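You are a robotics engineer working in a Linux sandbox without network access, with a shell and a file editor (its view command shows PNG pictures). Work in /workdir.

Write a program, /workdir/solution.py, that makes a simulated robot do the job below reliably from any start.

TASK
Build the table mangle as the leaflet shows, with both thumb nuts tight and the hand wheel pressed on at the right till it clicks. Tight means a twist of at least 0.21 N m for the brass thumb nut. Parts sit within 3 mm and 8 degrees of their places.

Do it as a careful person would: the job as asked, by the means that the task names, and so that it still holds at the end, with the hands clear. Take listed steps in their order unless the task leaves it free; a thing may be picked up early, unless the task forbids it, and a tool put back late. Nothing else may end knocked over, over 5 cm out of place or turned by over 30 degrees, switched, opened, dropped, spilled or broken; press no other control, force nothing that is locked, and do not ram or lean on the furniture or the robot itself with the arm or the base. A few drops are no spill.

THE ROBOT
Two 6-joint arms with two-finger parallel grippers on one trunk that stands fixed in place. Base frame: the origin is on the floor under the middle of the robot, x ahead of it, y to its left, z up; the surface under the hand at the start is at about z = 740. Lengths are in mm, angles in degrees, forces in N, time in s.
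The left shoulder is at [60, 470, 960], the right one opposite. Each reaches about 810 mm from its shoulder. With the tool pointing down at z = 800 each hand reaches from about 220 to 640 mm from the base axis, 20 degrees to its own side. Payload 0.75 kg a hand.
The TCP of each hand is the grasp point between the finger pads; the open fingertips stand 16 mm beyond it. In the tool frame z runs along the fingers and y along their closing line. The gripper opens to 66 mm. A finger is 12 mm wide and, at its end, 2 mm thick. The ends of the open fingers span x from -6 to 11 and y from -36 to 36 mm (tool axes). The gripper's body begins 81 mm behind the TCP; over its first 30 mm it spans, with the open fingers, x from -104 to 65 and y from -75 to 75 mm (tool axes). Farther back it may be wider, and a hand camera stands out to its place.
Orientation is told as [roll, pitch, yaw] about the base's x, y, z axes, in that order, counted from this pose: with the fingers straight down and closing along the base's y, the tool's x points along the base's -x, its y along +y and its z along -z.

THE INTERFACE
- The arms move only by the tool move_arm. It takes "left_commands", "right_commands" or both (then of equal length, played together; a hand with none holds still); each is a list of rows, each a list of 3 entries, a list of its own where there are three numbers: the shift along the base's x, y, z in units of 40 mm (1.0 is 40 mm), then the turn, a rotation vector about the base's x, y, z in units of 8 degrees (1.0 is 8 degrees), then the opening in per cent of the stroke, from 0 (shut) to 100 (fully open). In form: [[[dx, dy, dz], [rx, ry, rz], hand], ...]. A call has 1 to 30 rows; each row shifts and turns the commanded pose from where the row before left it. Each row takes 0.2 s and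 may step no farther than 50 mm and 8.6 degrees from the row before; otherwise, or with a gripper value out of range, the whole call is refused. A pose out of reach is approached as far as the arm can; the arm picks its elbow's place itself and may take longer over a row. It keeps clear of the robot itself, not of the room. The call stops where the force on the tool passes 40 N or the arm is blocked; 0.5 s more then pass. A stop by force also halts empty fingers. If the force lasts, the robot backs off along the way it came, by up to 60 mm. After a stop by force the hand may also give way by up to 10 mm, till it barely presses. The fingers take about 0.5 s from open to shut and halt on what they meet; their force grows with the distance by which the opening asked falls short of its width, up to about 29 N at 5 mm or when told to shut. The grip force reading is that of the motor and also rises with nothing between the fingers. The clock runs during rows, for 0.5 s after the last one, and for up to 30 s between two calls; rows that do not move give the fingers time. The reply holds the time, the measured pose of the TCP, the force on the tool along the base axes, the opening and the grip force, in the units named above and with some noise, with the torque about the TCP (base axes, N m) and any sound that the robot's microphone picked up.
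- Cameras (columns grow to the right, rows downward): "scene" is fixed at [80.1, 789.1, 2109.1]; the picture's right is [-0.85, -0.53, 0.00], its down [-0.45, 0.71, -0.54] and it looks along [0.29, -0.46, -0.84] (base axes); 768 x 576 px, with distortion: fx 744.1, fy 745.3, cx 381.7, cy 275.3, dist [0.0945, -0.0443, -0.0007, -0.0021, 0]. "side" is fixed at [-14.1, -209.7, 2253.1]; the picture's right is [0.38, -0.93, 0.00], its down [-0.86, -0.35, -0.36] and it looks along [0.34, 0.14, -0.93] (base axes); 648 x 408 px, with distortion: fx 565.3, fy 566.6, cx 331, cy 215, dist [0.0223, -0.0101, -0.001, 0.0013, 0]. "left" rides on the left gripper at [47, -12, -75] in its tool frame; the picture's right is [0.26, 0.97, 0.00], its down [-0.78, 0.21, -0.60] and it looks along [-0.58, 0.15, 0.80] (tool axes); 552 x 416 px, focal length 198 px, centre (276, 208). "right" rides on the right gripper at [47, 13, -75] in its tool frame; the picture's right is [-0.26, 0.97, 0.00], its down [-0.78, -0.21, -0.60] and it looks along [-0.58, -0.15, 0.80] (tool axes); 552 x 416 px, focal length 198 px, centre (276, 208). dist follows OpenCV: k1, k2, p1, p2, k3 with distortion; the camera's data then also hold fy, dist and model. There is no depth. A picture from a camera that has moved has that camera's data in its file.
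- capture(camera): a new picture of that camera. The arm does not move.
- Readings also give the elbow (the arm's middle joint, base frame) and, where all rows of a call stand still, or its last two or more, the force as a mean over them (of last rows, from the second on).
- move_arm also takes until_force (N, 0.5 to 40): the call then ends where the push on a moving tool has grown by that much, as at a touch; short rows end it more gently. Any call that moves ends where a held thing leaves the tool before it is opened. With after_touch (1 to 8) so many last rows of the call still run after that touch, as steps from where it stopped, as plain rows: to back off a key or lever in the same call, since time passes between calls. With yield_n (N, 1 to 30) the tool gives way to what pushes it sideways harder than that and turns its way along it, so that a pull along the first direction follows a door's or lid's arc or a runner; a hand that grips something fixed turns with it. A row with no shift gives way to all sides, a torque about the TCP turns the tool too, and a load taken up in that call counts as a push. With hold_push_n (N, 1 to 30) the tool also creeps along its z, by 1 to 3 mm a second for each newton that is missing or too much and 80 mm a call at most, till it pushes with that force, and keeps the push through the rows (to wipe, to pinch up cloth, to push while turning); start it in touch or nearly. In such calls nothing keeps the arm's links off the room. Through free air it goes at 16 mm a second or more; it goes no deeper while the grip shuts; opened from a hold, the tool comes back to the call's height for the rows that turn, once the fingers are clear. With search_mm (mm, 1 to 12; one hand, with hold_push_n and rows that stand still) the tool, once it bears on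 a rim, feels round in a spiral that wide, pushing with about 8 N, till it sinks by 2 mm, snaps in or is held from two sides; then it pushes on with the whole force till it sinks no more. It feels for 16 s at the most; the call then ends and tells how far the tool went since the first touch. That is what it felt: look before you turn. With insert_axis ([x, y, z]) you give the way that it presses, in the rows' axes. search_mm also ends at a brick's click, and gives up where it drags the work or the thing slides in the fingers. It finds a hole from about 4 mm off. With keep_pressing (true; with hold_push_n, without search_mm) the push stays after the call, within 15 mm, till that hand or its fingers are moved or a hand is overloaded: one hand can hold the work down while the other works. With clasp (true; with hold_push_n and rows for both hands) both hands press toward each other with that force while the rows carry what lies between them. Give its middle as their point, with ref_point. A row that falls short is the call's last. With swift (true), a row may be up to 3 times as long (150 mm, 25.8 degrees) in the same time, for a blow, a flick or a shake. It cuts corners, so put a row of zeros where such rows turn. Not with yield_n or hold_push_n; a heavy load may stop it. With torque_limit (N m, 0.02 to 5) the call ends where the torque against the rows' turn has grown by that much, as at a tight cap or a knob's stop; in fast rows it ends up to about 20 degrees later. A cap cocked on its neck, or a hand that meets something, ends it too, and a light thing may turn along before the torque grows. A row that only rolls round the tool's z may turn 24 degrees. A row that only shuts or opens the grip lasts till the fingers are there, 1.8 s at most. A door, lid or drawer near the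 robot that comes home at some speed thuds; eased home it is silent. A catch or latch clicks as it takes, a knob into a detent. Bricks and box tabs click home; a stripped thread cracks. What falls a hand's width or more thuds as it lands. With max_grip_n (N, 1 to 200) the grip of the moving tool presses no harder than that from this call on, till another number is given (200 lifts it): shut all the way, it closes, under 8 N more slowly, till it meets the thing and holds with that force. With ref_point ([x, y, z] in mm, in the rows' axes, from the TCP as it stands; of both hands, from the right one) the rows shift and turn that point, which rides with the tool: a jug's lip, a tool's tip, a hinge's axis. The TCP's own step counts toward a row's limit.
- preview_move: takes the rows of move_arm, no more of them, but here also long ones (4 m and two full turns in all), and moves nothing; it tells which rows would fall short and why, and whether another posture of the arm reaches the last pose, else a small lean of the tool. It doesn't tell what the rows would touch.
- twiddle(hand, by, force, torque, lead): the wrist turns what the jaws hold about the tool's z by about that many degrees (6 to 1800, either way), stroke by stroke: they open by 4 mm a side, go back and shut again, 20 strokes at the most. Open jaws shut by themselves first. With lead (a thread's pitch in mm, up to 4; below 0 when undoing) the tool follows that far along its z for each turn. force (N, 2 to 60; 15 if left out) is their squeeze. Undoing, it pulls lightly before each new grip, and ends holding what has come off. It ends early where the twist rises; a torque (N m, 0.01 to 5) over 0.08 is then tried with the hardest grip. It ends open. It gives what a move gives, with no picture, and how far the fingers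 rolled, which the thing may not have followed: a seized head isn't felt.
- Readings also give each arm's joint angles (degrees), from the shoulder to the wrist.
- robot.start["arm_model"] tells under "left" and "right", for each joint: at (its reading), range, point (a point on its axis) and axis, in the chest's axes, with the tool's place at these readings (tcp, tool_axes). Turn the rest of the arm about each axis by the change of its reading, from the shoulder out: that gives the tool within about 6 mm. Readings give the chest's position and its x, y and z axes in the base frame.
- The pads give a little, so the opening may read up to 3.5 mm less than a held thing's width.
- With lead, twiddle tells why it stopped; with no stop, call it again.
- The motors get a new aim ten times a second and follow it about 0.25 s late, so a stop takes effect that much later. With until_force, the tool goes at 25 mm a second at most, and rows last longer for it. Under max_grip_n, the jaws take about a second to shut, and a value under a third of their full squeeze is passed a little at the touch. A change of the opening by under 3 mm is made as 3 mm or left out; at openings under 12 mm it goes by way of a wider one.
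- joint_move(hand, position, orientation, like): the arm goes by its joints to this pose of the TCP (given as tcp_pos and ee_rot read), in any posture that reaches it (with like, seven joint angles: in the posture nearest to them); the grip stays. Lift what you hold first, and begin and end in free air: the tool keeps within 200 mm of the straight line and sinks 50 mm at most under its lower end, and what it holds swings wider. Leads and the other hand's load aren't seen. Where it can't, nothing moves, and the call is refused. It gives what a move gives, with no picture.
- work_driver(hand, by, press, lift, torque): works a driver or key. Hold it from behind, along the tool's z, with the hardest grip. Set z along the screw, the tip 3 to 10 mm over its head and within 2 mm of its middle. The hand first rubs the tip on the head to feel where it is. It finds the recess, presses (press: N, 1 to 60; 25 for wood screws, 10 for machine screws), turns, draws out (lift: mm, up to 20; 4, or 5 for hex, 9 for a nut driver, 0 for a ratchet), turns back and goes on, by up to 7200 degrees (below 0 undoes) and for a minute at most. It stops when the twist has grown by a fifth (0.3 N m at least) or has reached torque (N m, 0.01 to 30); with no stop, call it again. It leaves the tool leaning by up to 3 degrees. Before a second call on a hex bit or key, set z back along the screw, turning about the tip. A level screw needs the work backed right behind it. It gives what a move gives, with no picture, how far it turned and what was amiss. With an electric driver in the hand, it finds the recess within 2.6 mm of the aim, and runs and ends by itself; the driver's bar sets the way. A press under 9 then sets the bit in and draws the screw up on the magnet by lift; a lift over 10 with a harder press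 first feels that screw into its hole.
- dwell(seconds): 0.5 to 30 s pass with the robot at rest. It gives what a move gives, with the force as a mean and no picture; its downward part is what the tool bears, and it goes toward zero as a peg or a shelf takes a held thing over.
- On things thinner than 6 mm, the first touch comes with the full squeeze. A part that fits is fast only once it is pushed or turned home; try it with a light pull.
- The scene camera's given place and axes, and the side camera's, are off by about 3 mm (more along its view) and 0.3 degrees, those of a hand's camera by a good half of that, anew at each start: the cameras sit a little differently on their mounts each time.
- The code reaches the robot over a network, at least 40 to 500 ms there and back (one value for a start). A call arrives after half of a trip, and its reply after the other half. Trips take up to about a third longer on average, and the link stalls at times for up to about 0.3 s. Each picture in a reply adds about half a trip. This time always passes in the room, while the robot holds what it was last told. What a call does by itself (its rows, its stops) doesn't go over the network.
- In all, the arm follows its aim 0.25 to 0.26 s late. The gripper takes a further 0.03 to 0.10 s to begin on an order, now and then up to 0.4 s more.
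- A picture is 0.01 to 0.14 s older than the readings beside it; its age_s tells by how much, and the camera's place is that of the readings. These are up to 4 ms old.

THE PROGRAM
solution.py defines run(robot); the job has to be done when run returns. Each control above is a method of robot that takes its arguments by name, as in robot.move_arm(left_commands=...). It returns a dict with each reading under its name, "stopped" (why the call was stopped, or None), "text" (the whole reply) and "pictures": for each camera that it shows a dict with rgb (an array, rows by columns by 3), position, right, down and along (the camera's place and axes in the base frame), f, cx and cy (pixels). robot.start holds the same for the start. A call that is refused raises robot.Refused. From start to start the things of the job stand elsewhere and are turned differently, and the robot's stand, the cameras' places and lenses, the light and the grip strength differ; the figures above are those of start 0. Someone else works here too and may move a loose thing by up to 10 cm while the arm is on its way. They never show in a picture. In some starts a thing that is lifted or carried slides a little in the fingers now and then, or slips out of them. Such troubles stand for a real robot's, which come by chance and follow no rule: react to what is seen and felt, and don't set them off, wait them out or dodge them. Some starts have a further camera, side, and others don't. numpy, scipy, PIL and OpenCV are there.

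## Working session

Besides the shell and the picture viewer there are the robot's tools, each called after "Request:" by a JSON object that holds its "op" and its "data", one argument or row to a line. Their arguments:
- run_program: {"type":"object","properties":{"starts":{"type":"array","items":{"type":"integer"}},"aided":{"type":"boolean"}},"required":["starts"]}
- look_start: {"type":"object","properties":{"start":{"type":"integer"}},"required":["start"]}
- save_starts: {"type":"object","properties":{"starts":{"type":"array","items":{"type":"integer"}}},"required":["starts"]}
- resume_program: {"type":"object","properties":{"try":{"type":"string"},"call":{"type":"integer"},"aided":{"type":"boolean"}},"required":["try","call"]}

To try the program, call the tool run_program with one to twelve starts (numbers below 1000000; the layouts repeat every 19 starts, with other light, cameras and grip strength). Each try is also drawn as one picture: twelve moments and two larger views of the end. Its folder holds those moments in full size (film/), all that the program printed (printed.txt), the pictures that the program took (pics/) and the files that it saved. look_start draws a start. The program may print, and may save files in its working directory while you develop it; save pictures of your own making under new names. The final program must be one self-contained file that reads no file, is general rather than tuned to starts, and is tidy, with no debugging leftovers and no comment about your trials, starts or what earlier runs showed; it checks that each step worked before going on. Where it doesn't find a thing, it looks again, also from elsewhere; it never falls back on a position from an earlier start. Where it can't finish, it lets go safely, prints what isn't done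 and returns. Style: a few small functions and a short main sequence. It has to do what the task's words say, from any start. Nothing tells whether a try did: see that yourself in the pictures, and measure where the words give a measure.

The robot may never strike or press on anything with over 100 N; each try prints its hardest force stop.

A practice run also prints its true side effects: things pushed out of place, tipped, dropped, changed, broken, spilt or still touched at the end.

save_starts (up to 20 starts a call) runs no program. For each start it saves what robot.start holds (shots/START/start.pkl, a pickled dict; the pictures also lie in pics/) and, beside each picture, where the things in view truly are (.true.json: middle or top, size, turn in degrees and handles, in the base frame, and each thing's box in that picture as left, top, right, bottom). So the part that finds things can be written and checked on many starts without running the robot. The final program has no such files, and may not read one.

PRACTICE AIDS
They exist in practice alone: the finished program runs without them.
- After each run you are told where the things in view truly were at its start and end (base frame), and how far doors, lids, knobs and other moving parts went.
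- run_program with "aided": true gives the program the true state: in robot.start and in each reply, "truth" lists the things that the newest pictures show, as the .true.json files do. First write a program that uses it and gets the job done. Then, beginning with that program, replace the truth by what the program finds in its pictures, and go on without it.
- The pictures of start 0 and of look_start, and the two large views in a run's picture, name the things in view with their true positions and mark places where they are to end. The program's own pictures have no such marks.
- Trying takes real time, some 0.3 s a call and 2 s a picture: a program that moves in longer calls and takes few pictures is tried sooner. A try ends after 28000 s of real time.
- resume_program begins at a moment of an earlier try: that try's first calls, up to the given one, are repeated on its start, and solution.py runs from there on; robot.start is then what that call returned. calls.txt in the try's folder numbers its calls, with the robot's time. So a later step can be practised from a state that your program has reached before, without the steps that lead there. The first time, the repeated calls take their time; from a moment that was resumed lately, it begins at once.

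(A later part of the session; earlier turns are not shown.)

```bash
cd /workdir; ls; ls w src runs; wc -l src/*.py
```

```text
__pycache__
dev0.py
pics
runs
shots
solution.py
src
start0
w
runs:
002_start2
003_start2
004_start2
005_start2
006_start2
007_start2
008_start2
009_start2
010_start2
011_start2
012_start2
013_start2
014_start20
014_start24
014_start26
015_start20
016_start20
017_start20
018_start20
019_start20
020_start20
021_start20
022_start20
023_start20

src:
a_geo.py
b_kin.py
c_shape.py
d_models.py
e_vision.py
f_arm.py
g_parts.py
h_cell.py
i_plan.py
j_find.py
k_hand.py
m_job.py

w:
P.py
S.py
__pycache__
allframes.py
an1.py
build.py
c.png
c2.png
cal1.pkl
cal1.py
cal2.py
carve.py
col.pkl
col.py
cur.py
d1.py
d2.py
d3.py
d4.py
d5.py
dims.py
ds.py
ed.py
fake.py
ff.pkl
ff2.pkl
ff2.py
ff3.pkl
ff3.py
fitframe.py
fm_l.png
fm_r.png
frames.pkl
geo.py
go.sh
hooks.py
job.py
kc.py
kfit.py
kin.py
layouts.pkl
layouts.py
lib.py
m0.png
m1.png
m2.png
m3.png
o1.txt
o2.txt
out.sh
p_drive.py
p_path.py
p_search.py
p_views.py
pl.py
recal.py
refit.py
round.py
round2.py
rp.py
simctl.py
sp.py
sp2.py
t1.py
t2.py
t3.py
t4.py
t5.py
tab.py
tour.py
vox.npy
   65 src/a_geo.py
   70 src/b_kin.py
  121 src/c_shape.py
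   61 src/d_models.py
  258 src/e_vision.py
  153 src/f_arm.py
  101 src/g_parts.py
  228 src/h_cell.py
  177 src/i_plan.py
   79 src/j_find.py
  212 src/k_hand.py
   24 src/m_job.py
 1549 total
```

```bash
cd /workdir; cat src/a_geo.py src/b_kin.py src/f_arm.py
```

```text
"""Builds the table mangle with two arms, guided by the hand cameras.

Lengths are in mm and angles in degrees; a pose is a 4 x 4 matrix in the base frame.
"""
import collections
import itertools

import cv2
import numpy as np
from numpy.linalg import inv, norm
from scipy.optimize import least_squares
from scipy.spatial import ConvexHull
from scipy.spatial.transform import Rotation


class Trouble(Exception):
    """A step did not work out."""


# ---------------------------------------------------------------- poses

X, Y, Z = 0, 1, 2


def turn(axis, degrees):
    """Rotation(s) about a coordinate axis."""
    a = np.radians(degrees)
    i, j = (axis + 1) % 3, (axis + 2) % 3
    T = np.tile(np.eye(4), np.shape(a) + (1, 1))
    T[..., i, i] = T[..., j, j] = np.cos(a)
    T[..., j, i], T[..., i, j] = np.sin(a), -np.sin(a)
    return T


def shift(x=0, y=0, z=0):
    T = np.eye(4)
    T[:3, 3] = x, y, z
    return T


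def carry(T, points):
    """The points as seen from outside the pose(s) T."""
    return points @ np.swapaxes(T[..., :3, :3], -1, -2) + T[..., None, :3, 3]


def pose_of(step):
    """Pose(s) from a shift and a rotation vector."""
    T = np.tile(np.eye(4), step.shape[:-1] + (1, 1))
    T[..., :3, 3], T[..., :3, :3] = step[..., :3], Rotation.from_rotvec(step[..., 3:], degrees=True).as_matrix()
    return T


def step_between(A, B):
    """Shift and rotation vector, in base axes, that lead from pose(s) A to B."""
    spin = Rotation.from_matrix(B[..., :3, :3] @ np.swapaxes(A[..., :3, :3], -1, -2))
    return np.concatenate([B[..., :3, 3] - A[..., :3, 3], spin.as_rotvec(degrees=True)], -1)


def stepped(T, step):
    """Pose T after a shift and a turn about its own origin, both in base axes."""
    return shift(*T[:3, 3]) @ pose_of(step) @ shift(*-T[:3, 3]) @ T


def unit(v):
    return v / np.maximum(norm(v, axis=-1, keepdims=True), 1e-9)
# ---------------------------------------------------------------- kinematics

SIDE = {'left': -1, 'right': 1}
UPPER_ARM, FOREARM, HAND_LENGTH = (60, 0, 300), 300, 199.7


def shoulder(hand):
    return np.array([60, -470 * SIDE[hand], 960.0])


def links(hand, q):
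    """Poses of upper arm, forearm, wrist and tool for joint angles q."""
    s, q = SIDE[hand], np.moveaxis(np.asarray(q, float), -1, 0)
    upper = shift(*shoulder(hand)) @ turn(Z, s * q[0]) @ turn(Y, q[1])
    fore = upper @ shift(*UPPER_ARM) @ turn(Y, q[2])
    wrist = fore @ shift(z=FOREARM) @ turn(Z, s * q[3]) @ turn(Y, q[4])
    return upper, fore, wrist, wrist @ turn(Z, s * q[5]) @ shift(z=HAND_LENGTH)


def forward(hand, q):
    return links(hand, q)[3]


def inverse(hand, T, bend):
    """Joint angles for tool pose(s) T, the wrist bent by the sign of bend; NaN if out of reach."""
    s, a, b = SIDE[hand], norm(UPPER_ARM), FOREARM
    w = T[..., :3, 3] - HAND_LENGTH * T[..., :3, 2] - shoulder(hand)
    d, crook = norm(w, axis=-1), np.arctan2(UPPER_ARM[0], UPPER_ARM[2])
    with np.errstate(invalid='ignore'):
        elbow = np.arccos((d * d - a * a - b * b) / (2 * a * b)) + crook
        lift = np.arccos(w[..., 2] / d) - np.arccos((d * d + a * a - b * b) / (2 * a * d)) - crook
    waist = np.arctan2(w[..., 1], w[..., 0])
    M = turn(Y, -np.degrees(lift + elbow)) @ turn(Z, -np.degrees(waist)) @ T
    k = np.where(np.asarray(bend) < 0, -1, 1)
    return np.degrees(np.stack([s * waist, lift, elbow,
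                                s * np.arctan2(k * M[..., 1, 2], k * M[..., 0, 2]),
                                k * np.arccos(np.clip(M[..., 2, 2], -1, 1)),
                                s * np.arctan2(k * M[..., 2, 1], -k * M[..., 2, 0])], -1))


def jacobian(hand, q):
    """Tool step per degree of each joint (6 x 6)."""
    return step_between(forward(hand, q), forward(hand, q + 0.01 * np.eye(6))).T / 0.01


def stages(a, b):
    """Stops on the way between two rows of joint angles, close enough to leave no doubt of the posture.

    The wrist passes its straight position with the other joints at rest."""
    corners = [a, b]
    if a[4] * b[4] < 0:
        straight, bend = a + (b - a) * a[4] / (a[4] - b[4]), np.eye(6)[4] * 9 * np.sign(a[4])
        corners = [a, straight + bend, straight - bend, b]
    return [q for u, v in itertools.pairwise(corners)
            for q in np.linspace(u, v, int((abs(v - u) / [45, 30, 45, 55, 55, 100]).max()) + 2)[1:]]


def fill_in(stops, spacing):
    """Rows of joint angles along the stops, such that the hand moves by about spacing mm a row."""
    levers = np.radians([800, 800, 500, 250, 250, 120])
    return np.vstack([stops[0], *[np.linspace(a, b, int(norm((b - a) * levers) / spacing) + 2)[1:]
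                                  for a, b in itertools.pairwise(stops)]])


def leeway(q):
    """Degrees left to the nearest joint limit or singular posture; negative if there are none."""
    q = np.moveaxis(q, -1, 0)
    room = [110 - abs(q[0]), 68 - q[1], q[1] + 60, q[2] - 18, 160 - q[2], 168 - abs(q[3]),
            abs(q[4]) - 10, 116 - q[4], q[4] + 98, 168 - abs(q[5])]
    return np.nan_to_num(np.min(room, axis=0), nan=-99)
# ---------------------------------------------------------------- moving one arm

STROKE = 66.0
DEAD_BAND = np.array([0.13, 0.87, 0.42, 0.15, 0.12, 0.15])
SAG = np.array([0, 0.115, 0.06, 0.16, 0.07, 0])  # of each joint, for each mm that a degree of it lifts the tool
AIM_SCATTER = np.array([0.6, 0.6, 0.6, 0.08, 0.08, 0.08])
ROUGH, FINE = np.array([4, 4, 6, 2, 2, 2]), np.array([0.8, 0.8, 2, 1, 1, 1])


class Arm:
    """One arm. Poses are true ones; joint angles are as the arm reads them.

    A joint only moves once its aim is a dead band ahead of it, so the arm keeps track of how
    far each joint is wound up and leads its aims by that much."""

    def __init__(self, robot, hand):
        self.robot, self.hand = robot, hand
        self.errors, self.drift, self.opening, self.load = np.zeros(15), np.eye(4), 100, None
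        self.band, self.wound, self.wound_doubt = DEAD_BAND.copy(), np.zeros(6), np.ones(6)
        self.read(robot.start)
        picture = robot.start['pictures'][hand]
        self.focal, self.centre = picture['f'], np.array([picture['cx'], picture['cy']])
        self.mount = inv(forward(hand, self.q)) @ camera_pose(picture)
        self.table_tone = None

    def read(self, reply):
        q = np.delete(reply[self.hand + '_joint angles'], 2)
        J, miss = jacobian(self.hand, q)[:3], reply[self.hand + '_tcp_pos'] - forward(self.hand, q)[:3, 3]
        self.q = q + J.T @ np.linalg.solve(J @ J.T + 12 * np.eye(3), miss)
        self.width, self.reply = reply[self.hand + '_grip_width'], reply

    def base(self):
        return self.drift @ shift(*self.errors[12:])

    def tool(self, q=None):
        return self.base() @ forward(self.hand, (self.q if q is None else q) + self.errors[:6])

    def joints(self, tool, bend=None):
        bend = self.q[4] if bend is None else bend
        return inverse(self.hand, inv(self.base()) @ tool, bend) - self.errors[:6]

    def camera_in_tool(self):
        return self.mount @ pose_of(self.errors[6:12])

    def pieces(self, q, width):
        """Shapes of the arm, with their poses at joint angles q and the spacing to test them at."""
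        upper, fore, _, tool = (self.base() @ link for link in links(self.hand, q + self.errors[:6]))
        return [(UPPER_LINK, upper, 25), (FORE_LINK, fore, 12), *hand_pieces(self.hand, tool, width)]

    def bodies(self):
        return [Body(shape, pose) for shape, pose, _ in self.pieces(self.q, self.width)]

    def sag(self, q):
        return SAG * jacobian(self.hand, q)[2]

    def take_in(self, reply):
        """Reads the reply to a move; raises Trouble if the arm was stopped."""
        self.read(reply)
        if reply['stopped']:
            self.wound, self.wound_doubt = -self.sag(self.q), np.ones(6)
            raise Trouble(f'the {self.hand} arm was stopped: {reply["stopped"]}')

    def send(self, steps, **options):
        """Plays tool steps as rows."""
        rows = []
        for step in steps:
            count = int(max(norm(step[:3]) / 48, norm(step[3:]) / 8.3)) + 1
            rows += [[(step[:3] / 40 / count).tolist(), (step[3:] / 8 / count).tolist(), self.opening]] * count
        for i in range(0, len(rows), 30):
            self.take_in(self.robot.move_arm(**{self.hand + '_commands': rows[i:i + 30]}, **options))

    def drive(self, path, learn=True, **options):
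        """Goes through the joint angles of the path, one row each."""
        scatter = np.minimum(np.linalg.pinv(jacobian(self.hand, path[-1])) ** 2 @ AIM_SCATTER ** 2, 0.5)
        aims, start, wound = [self.q + self.wound], self.q, np.clip(self.wound, -self.band, self.band)
        for before, q in zip([start, *path], path):
            asked = abs(q - before) > 0.3 * np.sqrt(scatter) / len(path)
            wound = np.where(asked, np.sign(q - before) * self.band, wound * 0.5 ** (1 / len(path)))
            aims.append(q + wound)
        poses = forward(self.hand, aims + np.linspace(self.sag(start), self.sag(path[-1]), len(aims)))
        self.wound_doubt += (0.02 * abs(path[-1] - start).max()) ** 2 + (0.1 * (wound - self.wound)) ** 2
        self.send(step_between(poses[:-1], poses[1:]), **options)
        self.wound = aims[-1] - self.q
        if learn:
            moved = self.q - start if len(path) == 1 else np.where(asked, wound, 0)
            slid, miss = abs(moved) > 0.04, np.where(asked, path[-1] - self.q, 0)
            self.wound_doubt += np.where(slid, 0, miss ** 2)
            gain = self.wound_doubt / (self.wound_doubt + scatter)
            stuck = miss + 0.5 * np.sign(miss) * np.sqrt(scatter + self.wound_doubt)
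            self.wound -= gain * np.where(slid, self.wound - np.sign(moved) * self.band, stuck)
            self.wound_doubt *= np.where(slid, 1 - gain, 1)

    def swing(self, q):
        """Goes straight through joint space to joint angles nearby."""
        lead = 0.7 * self.band * np.clip(q - self.q, -1, 1)
        aim = q + lead + self.sag(q)
        tool = forward(self.hand, aim)
        angles = Rotation.from_matrix((tool @ turn(Y, 180))[:3, :3]).as_euler('xyz', degrees=True)
        try:
            self.take_in(self.robot.joint_move(hand=self.hand, position=tool[:3, 3].tolist(),
                                               orientation=angles.tolist(), like=np.insert(aim, 2, 0).tolist()))
            self.wound, self.wound_doubt = q + lead - self.q, np.full(6, 0.06)
        except self.robot.Refused:
            self.drive(list(fill_in([self.q, q], 25)[1:]), learn=False)
        if abs(q - self.q).max() > 20:
            raise Trouble(f'the {self.hand} arm did not get where it was sent')

    def line(self, start, goal, spacing):
        """Joint angles along the straight line between two tool poses."""
        step = step_between(start, goal)
        count = int(max(norm(step[:3]), 2 * norm(step[3:])) / spacing) + 1
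        return self.joints(np.array([stepped(start, step * (k + 1) / count) for k in range(count)]))

    def glide(self, goal, spacing=8, **options):
        """Goes straight to the tool pose, by about spacing mm a row."""
        path = self.line(self.tool(), goal, spacing)
        if np.isnan(path).any() or abs(np.diff([self.q, *path], axis=0)).max() > 45:
            raise Trouble(f'the {self.hand} arm cannot go straight there')
        self.drive(list(path), **options)

    def settle(self, goal, within=FINE, tries=7, point=np.eye(4), **options):
        """Corrects until the pose point, which rides with the tool, is where the goal puts it.

        Returns the step that is left."""
        for k in range(tries + 1):
            here = self.tool() @ point
            miss = step_between(here, goal @ point)
            if norm(miss / within) < 1 or k == tries:
                return miss
            J = step_between(here, self.tool(self.q + 0.01 * np.eye(6)) @ point).T / 0.01 / within[:, None]
            damping = np.diag([1, 3, 1, 1, 1, 1]) * 0.06 / within[3] ** 2
            self.drive([self.q + np.linalg.solve(J.T @ J + damping, J.T @ (miss / within))], **options)

    def force(self):
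        return np.array(self.reply[self.hand + '_ft_force'])

    def set_fingers(self, width, **options):
        self.opening = float(np.clip(100 * width / STROKE, 0, 100))
        self.send([np.zeros(6)] * 2, **options)

    def feel_friction(self):
        """Measures the dead bands by rocking all joints in free air."""
        start, ends, swing = self.q, [], np.array([1.5, 3.5, 3, 2, 2, 2])
        for a, b in itertools.pairwise([0, -1, 0, -1, 0, -1, 0]):
            poses = forward(self.hand, start + swing * np.linspace(a, b, 4)[:, None])
            self.send(step_between(poses[:-1], poses[1:]))
            ends.append(self.q)
        self.band = np.clip((swing - abs(np.diff(ends, axis=0)).mean(0)) / 2, DEAD_BAND / 2, DEAD_BAND * 4)
        self.wound = self.band.copy()


def hand_pieces(hand, tool, width):
    return [(PALM[hand], tool, 9), *[(FINGER, pose, 4) for pose in finger_poses(tool, width)]]
```

```bash
cd /workdir; cat src/c_shape.py src/d_models.py src/g_parts.py
```

```text
# ---------------------------------------------------------------- shapes


def box(x0, x1, y0, y1, z0, z1):
    return np.array(list(itertools.product((x0, x1), (y0, y1), (z0, z1))), float)


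def rod(radius, z0, z1, x=0, y=0, tip=None, sides=20):
    """Upright cylinder, or cone that narrows to the radius tip."""
    a = np.linspace(0, 2 * np.pi, sides, endpoint=False)
    ring = np.c_[np.cos(a), np.sin(a), 0 * a] * (1 + 3.3 / sides ** 2)
    return np.vstack([ring * radius + [x, y, z0], ring * (tip or radius) + [x, y, z1]])


def axle(radius, y0, y1, tip=None):
    return rod(radius, y0, y1, tip=tip)[:, [0, 2, 1]]


def mirrored(points, axis):
    return [points, points * np.where(np.arange(3) == axis, -1, 1)]


class Shape:
    """Convex solids, each with a colour, their edges rounded. A 'hole' only adds its rim to the outline."""

    def __init__(self, rounding=0, **colours):
        solids = [(ConvexHull(p), colour) for colour, group in colours.items() for p in group]
        edges = [(*edge, colour) for hull, colour in solids for edge in self.edges_of(hull)]
        self.points, self.along, self.face_a, self.face_b, self.edge_colour = map(np.array, zip(*edges))
        bluntness = (self.face_a * self.face_b).sum(1, keepdims=True)
        self.sharp = bluntness[:, 0] < 0.85
        self.rounding = rounding * (self.sharp & (self.edge_colour != 'hole'))[:, None]
        self.cores = self.points - self.rounding * (self.face_a + self.face_b) / (1 + bluntness)
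        self.hulls, names = zip(*[s for s in solids if s[1] != 'hole'])
        self.colours = np.array(names + ('',))
        planes = [np.unique(hull.equations.round(4), axis=0) for hull in self.hulls]
        self.planes = np.array([np.resize(p, (max(map(len, planes)), 4)) for p in planes])
        self.plane_counts = [len(p) for p in planes]
        self.low = np.array([hull.min_bound for hull in self.hulls])
        self.high = np.array([hull.max_bound for hull in self.hulls])
        self.corners = box(*np.c_[self.low.min(0), self.high.max(0)].ravel())
        self.middle = self.corners.mean(0)
        self.radius = norm(self.corners[0] - self.middle)
        self.skins = {}

    @staticmethod
    def edges_of(hull):
        """Samples along the edges: place, direction and the normals of both faces."""
        normals, spacing = hull.equations[:, :3], np.clip(hull.area ** 0.5 / 25, 2, 4)
        for f, (corners, neighbours) in enumerate(zip(hull.simplices, hull.neighbors)):
            for k, g in enumerate(neighbours):
                if g > f and normals[f] @ normals[g] < 0.9999:
                    a, b = hull.points[np.delete(corners, k)]
                    count = max(1, round(norm(b - a) / spacing))
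                    for t in (np.arange(count) + 0.5) / count:
                        yield a + t * (b - a), unit(b - a), normals[f], normals[g]

    def skin(self, spacing):
        """Points all over the surface."""
        if spacing not in self.skins:
            cloud = [hull.points for hull in self.hulls] + [self.points[self.edge_colour != 'hole']]
            for a, b, c in (hull.points[t] for hull in self.hulls for t in hull.simplices):
                u, v = np.meshgrid(*[np.linspace(0, 1, int(1.5 * norm(e - a) / spacing) + 2) for e in (b, c)])
                cloud.append(a + np.outer(u[u + v <= 1], b - a) + np.outer(v[u + v <= 1], c - a))
            cloud = np.vstack(cloud)
            self.skins[spacing] = cloud[np.unique(cloud // spacing, axis=0, return_index=True)[1]]
        return self.skins[spacing]

    def gap(self, points, far):
        """Distance of the points from the shape, up to far; negative inside."""
        gap = np.full(len(points), float(far))
        near = np.flatnonzero(((points > self.corners[0] - far) & (points < self.corners[-1] + far)).all(1))
        for planes, count, low, high in zip(self.planes, self.plane_counts, self.low, self.high):
            i = near[((points[near] > low - far) & (points[near] < high + far)).all(1)]
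            if len(i):
                gap[i] = np.minimum(gap[i], (points[i] @ planes[:count, :3].T + planes[:count, 3]).max(1))
        return gap

    def cast(self, eye, rays):
        """Where the rays first meet the shape: multiple of the ray, colour and normal."""
        rays = np.where(abs(rays) < 1e-9, 1e-9, rays)
        a, b = (self.low - eye) / rays[:, None], (self.high - eye) / rays[:, None]
        ray, solid = np.nonzero(np.maximum(np.minimum(a, b).max(2), 0) < np.maximum(a, b).min(2))
        planes = self.planes[solid]
        slope = np.einsum('npk,nk->np', planes[..., :3], rays[ray]) + 1e-12
        t = -(planes[..., :3] @ eye + planes[..., 3]) / slope
        entries = np.where(slope < 0, t, -np.inf)
        entry = entries.max(1, initial=-np.inf)
        hit = np.flatnonzero((entry > 0) & (entry < np.where(slope > 0, t, np.inf).min(1, initial=np.inf)))
        hit = hit[np.argsort(-entry[hit])]
        depth, which, normal = np.full(len(rays), np.inf), np.full(len(rays), -1), np.zeros_like(rays)
        depth[ray[hit]], which[ray[hit]] = entry[hit], solid[hit]
        normal[ray[hit]] = planes[hit, entries[hit].argmax(1), :3]
        return depth, self.colours[which], normal


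class Body:
    """A shape at a pose."""

    def __init__(self, shape, pose=None):
        self.shape, self.pose = shape, pose

    def middle(self):
        return carry(self.pose, self.shape.middle[None])[0]

    def cast(self, eye, rays):
        return self.shape.cast(carry(inv(self.pose), eye[None])[0], rays @ self.pose[:3, :3])


def gaps(shape, poses, bodies, spacing=5, far=20):
    """Least distance, up to far, between the shape at each of the poses and the bodies."""
    least = np.full(len(poses), float(far))
    for body in bodies:
        T = inv(body.pose) @ poses
        corners = carry(T, shape.corners)
        near = np.flatnonzero(((corners.max(1) > body.shape.corners[0] - far)
                               & (corners.min(1) < body.shape.corners[-1] + far)).all(1))
        if len(near):
            points = carry(T[near], shape.skin(spacing)).reshape(-1, 3)
            least[near] = np.minimum(least[near], body.shape.gap(points, far).reshape(len(near), -1).min(1))
    return least
# ---------------------------------------------------------------- the robot and the things

# A finger's y counts outward from its pad.
FINGER = Shape(hand=[np.vstack([box(-2.5, 8, 0, 2.5, 16, 16), box(-6, 11.5, 1, 8, 0, 0),
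                                box(-22, 19, 4.5, 23, -40, -40)]),
                     box(-25, 22, 5, 27, -74, -40), axle(13, 5, 26) + [18, 0, -52]])
PALM = {hand: Shape(hand=[box(-26, 26, -76, 76, -105, -73), box(-39, 39, -45, 45, -140, -73),
                          box(38, 66, 12 * s - 12, 12 * s + 12, -96, -72),
                          box(-113, -39, -28, 28, -140, -95), box(-38, 38, -38, 38, -235, -140)])
        for hand, s in SIDE.items()}
UPPER_LINK = Shape(hand=[box(-45, 45, -50, 50, -40, 340), box(0, 100, -50, 50, 260, 340)])
FORE_LINK = Shape(hand=[box(-38, 38, -42, 42, -40, 320)])
PLATFORM = Body(Shape(hand=[box(-300, 185, -700, 700, 0, 840)]), np.eye(4))
TABLE = Shape(table=[box(-272, 450, -700, 700, -100, 0)])


def finger_poses(tool, width):
    out = np.eye(4) + np.multiply.outer(width / 2, shift(y=1) - np.eye(4))
    return [tool @ out, tool @ np.diag([1., -1, 1, 1]) @ out]


def both_ways(points):
    return [piece for half in mirrored(points, X) for piece in mirrored(half, Y)]


def wall(a, b, inner_a, inner_b, height):
    return np.array([[*corner, z] for corner in (a, b, inner_a, inner_b) for z in (0, height)])


# The frame's origin lies on the table, midway between the slots; y runs along the rollers.
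# Each part has the frame's axes as it sits in the mangle, but for the wheel, whose axis is z.
FRAME = Shape(1.5, green=[box(-69.7, 49.3, -124.6, 124.6, 1.3, 10.4), *mirrored(box(-26.4, 26.4, 87.2, 102.9, 10.4, 49.5), Y),
                          *mirrored(box(-63.7, -26.4, 87.2, 102.9, 10.4, 66.6), Y),
                          *both_ways(box(12.6, 26.4, 87.2, 102.9, 49.5, 166.3))],
              steel=[*mirrored(rod(3.8, 66.6, 83.8, -52, 95, 2.5), Y),
                     rod(2.35, 166.3, 190.6, -19.5, 95), rod(2.35, 166.3, 190.6, 19.5, -95)])
LEAFLET = Shape(white=[carry(turn(Y, 33), box(0, 3, -214, 214, 0, 317))])
LEAFLET_ZONE = Shape(white=[np.vstack([box(95, 450, -620, 50, 0, 0), box(260, 450, -620, 50, 280, 280)])])
REST = Shape(wood=[box(-74, 74, -70, 70, 0, 8), *both_ways(box(17, 27, 52, 68, 8, 15)),
                   *both_ways(box(57.5, 67.5, 52, 68, 8, 15))])
PAN = Shape(tin=[box(-26, 26, -81, 81, 0, 2), *mirrored(box(27.5, 28.7, -78, 78, 0, 23.5), X),
                 *mirrored(box(-23, 23, 82.8, 84, 0, 23.5), Y),
                 *both_ways(wall((28.7, 78), (27, 82.3), (27.5, 78), (26.2, 81.5), 23.5)),
                 *both_ways(wall((23, 84), (27, 82.3), (23, 82.8), (26.2, 81.5), 23.5))])
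BEARING = Shape(1, wood=[box(-11.9, 11.9, -8.75, 8.75, 0, 14.8), *mirrored(box(-17.8, 17.8, 8.75, 12.45, 0, 14.8), Y),
                         *mirrored(box(5.7, 11.9, -8.75, 8.75, 14.8, 26.7), X),
                         *both_ways(box(5.7, 17.8, 8.75, 12.45, 14.8, 26.7))])
GREY_ROLLER = Shape(grey=[axle(20, -75, 75)], steel=[axle(4, -141, 111), *mirrored(axle(12.3, 75, 81, 4), Y)])
CREAM_ROLLER = Shape(brass=[*mirrored(axle(11.8, 75, 103), Y), *mirrored(axle(16.9, 75, 82), Y),
                            *mirrored(axle(16.9, 82, 85.8, 11.8), Y)], cream=[axle(20, -75.2, 75.2)])
BLOCK = Shape(1, black=[box(-11.9, 11.9, -8.8, 8.8, 0, 19.4), *mirrored(box(-17.9, 17.9, 8.8, 12.5, 5.7, 19.4), Y)],
              steel=[rod(3.85, 19.4, 25.5), rod(3.85, 25.5, 28.9, tip=2.6)])
BUFFER = Shape(0.5, red=[rod(10.9, 0, 24.4)], hole=[rod(4.5, 0, 24.4)])
BAR = Shape(1, green=[box(-28.1, 28.1, -111.9, 111.9, 0, 8.1), box(-7.3, 7.3, -46, 46, 8.1, 25)],
            hole=[rod(3.6, 0, 8.1, -19.5, 95), rod(3.6, 0, 8.1, 19.5, -95)])
NUT = Shape(1, brass=[rod(7.6, 0, 6.2), rod(13.1, 6.2, 17.5)], hole=[rod(3, 0, 17.5)])
BOARD = Shape(1, wood=[box(-21, 21, -110.2, 110.2, 0, 11.8)], hole=mirrored(rod(4.6, 0, 11.8, 0, 95), Y))
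RIM = np.vstack([carry(turn(Z, a), box(37, 46.3, 0, 0, 0, 9.5)) for a in (0, 22.5)])
WHEEL = Shape(red=[rod(11.7, 0, 33.5), *carry(turn(Z, np.arange(16) * 22.5), RIM),
                   *carry(turn(Z, np.arange(4) * 90), box(11, 37.5, -2.7, 2.7, 1.9, 6.8))],
              wood=[rod(5.3, 9.5, 32, 40.7)])
# ---------------------------------------------------------------- how parts are held and where they go

PAD = 3  # the middle of the pads, along the tool's x


class Part(Body):
    """A loose part. Its turns are the rotations that leave it looking the same."""

    def __init__(self, name, shape, turns, *grips):
        super().__init__(shape)
        self.name, self.turns, self.rests = name, np.array(turns), [shift(z=-shape.corners[0, 2])]
        self.look_alikes = turn(Z, {GREY_ROLLER: (0, 180), WHEEL: range(0, 360, 10)}.get(shape, (0,)))
        self.clearness = 0.75 if shape is PAN else 1
        if shape in (GREY_ROLLER, CREAM_ROLLER):
            self.rests = [shift(z=28)]
        self.in_tool, self.held_width, self.seated, self.last_seen = None, 0, False, np.zeros(3)
        poses, widths, costs = map(np.array, zip(*itertools.chain(*grips)))
        free = hand_gap('left', poses, np.minimum(widths + 10, STROKE), [Body(shape, np.eye(4))], 5) > 2
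        self.grips, self.widths, self.costs = poses[free], widths[free], costs[free]


def pinches(axis, width, spots, depths=((5, 0), (10, 0.5)), spins=(0,)):
    """Tool pose, width and cost of each way to pinch along the axis, at each spot (x, y, z, cost)."""
    facing = (turn(Z, -90), np.eye(4), turn(X, 90))[axis]
    return [(turn(Z, spin) @ shift(x, y, z) @ facing @ turn(Y, lean) @ turn(Z, roll) @ shift(-PAD, 0, -depth),
             width, cost + extra)
            for (x, y, z, cost), (depth, extra), spin in itertools.product(spots, depths, spins)
            for lean in np.arange(0, 360, 6) for roll in (0, 180)]


def along_y(x, z, places, cost=0):
    """Spots along a long part; they cost more away from its middle."""
    return [(x, y, z, cost + (y / 35) ** 2) for y in places]


def hand_gap(hand, tools, widths, bodies, far):
    """Least distance of the hand from the bodies, at each tool pose and opening."""
    return np.min([gaps(shape, poses, bodies, spacing, far) for shape, poses, spacing in hand_pieces(hand, tools, widths)], axis=0)


def make_parts():
    half, upright, lying = turn(Z, [0, 180]), turn(Z, np.arange(0, 360, 10)), turn(Y, np.arange(0, 360, 8))
    middle = (-30, -15, 0, 15, 30)
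    pairs = [part for _ in range(2) for part in (
        Part('bearing', BEARING, half, pinches(Y, 25, [(0, 0, 10, 0), (-9, 0, 13, 0.4), (-12, 0, 19, 0.9)])),
        Part('pressure block', BLOCK, half, pinches(Y, 25, [(0, 0, 12.5, 0), (-9, 0, 12.5, 0.5)])),
        Part('buffer', BUFFER, upright, pinches(Y, 21.6, [(0, 0, 14, 0), (0, 0, 19, 0.6)], spins=(0, 5))),
        Part('thumb nut', NUT, upright, pinches(Y, 26, [(0, 0, 12, 0)])))]
    return [Part('cream roller', CREAM_ROLLER, [*lying, *(half[1] @ lying)], pinches(X, 40, along_y(0, 0, middle))),
            Part('grey roller', GREY_ROLLER, lying, pinches(X, 40, along_y(0, 0, middle))),
            Part('top bar', BAR, half, pinches(X, 14, along_y(0, 18, middle)), pinches(Z, 7.7, along_y(-18, 3.8, middle, 0.5))),
            Part('hand wheel', WHEEL, half[:1], pinches(Y, 23.4, [(0, 0, 24, 0)], spins=range(0, 360, 30))),
            Part('drip pan', PAN, half, pinches(X, 1.2, along_y(-28.1, 16, (-55, -35, -15, 0, 15, 35, 55))),
                 pinches(X, 57.4, along_y(0, 15, (-55, -35, -15, 0, 15, 35, 55), 0.5))),
            Part('feed board', BOARD, half, pinches(X, 41.6, along_y(0, 8, (-45, -25, 0, 25, 45)), ((11, 0),)),
                 pinches(Z, 11.5, along_y(-8, 5.8, (-45, -25, 0, 25, 45)))),
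            *pairs]


def way_down(seat, gate, above, short=0):
    """Poses of a part that is lowered to its seat: clear of it, about to enter, and where it is let go."""
    return [shift(z=height) @ seat for height in (above, gate, short)]


def pan_ways():
    """From the front; with its far side raised, the hand needs less reach."""
    tipped = [(a / 12, shift(-29, 0, 10) @ turn(Y, -a) @ shift(29)) for a in (0, 8, 16, 24)]
    return [(cost, [shift(-105, 0, 45) @ T, shift(z=12) @ T, T]) for cost, T in tipped]


def slide_ways(side, floor, shorts):
    """Down between the posts; where the arm cannot follow all the way, the part slides the rest."""
    return [(short / 12 + abs(yaw) / 2, way_down(shift(0, 95 * side, floor) @ turn(Z, yaw), 168.8 - floor, 186 - floor, short))
            for short in shorts for yaw in (0, -2.5, 2.5)]


def buffer_ways(block):
    return [(short / 4, way_down(block @ shift(z=19.5), 12, 45, short)) for short in (0, 4, 8, 12)]


def roller_ways(height, gate):
    return [(abs(roll) / 30, [shift(z=218) @ turn(Y, roll), shift(z=gate) @ turn(Y, roll * (gate > 150)), shift(z=height)])
            for roll in (0, -20, 20)]


def bar_ways():
    return [(abs(a) / 6, way_down(shift(z=166.3 + 0.5 * abs(a)) @ turn(Y, a), 27, 42)) for a in (0, -5, 5, -10, 10)]


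def nut_ways(side):
    return [(0, way_down(shift(-19.5 * side, 95 * side, 186), 6.5, 25))]


def board_ways():
    tipped = [(a / 6 + short / 8, shift(-52, 0, 66.6 + 0.2 * a) @ turn(Y, a), short) for a in (0, 4, 8) for short in (0, 4, 8)]
    return [(cost, [shift(-20, 0, 38) @ T, shift(z=19) @ T, shift(z=short) @ T]) for cost, T, short in tipped]


def wheel_ways(roller):
    tip = roller @ shift(y=-141) @ turn(X, 90)
    return [(0, [tip @ shift(z=out) @ turn(Z, spin) for out in (25, 3, -25)]) for spin in range(0, 360, 15)]
```

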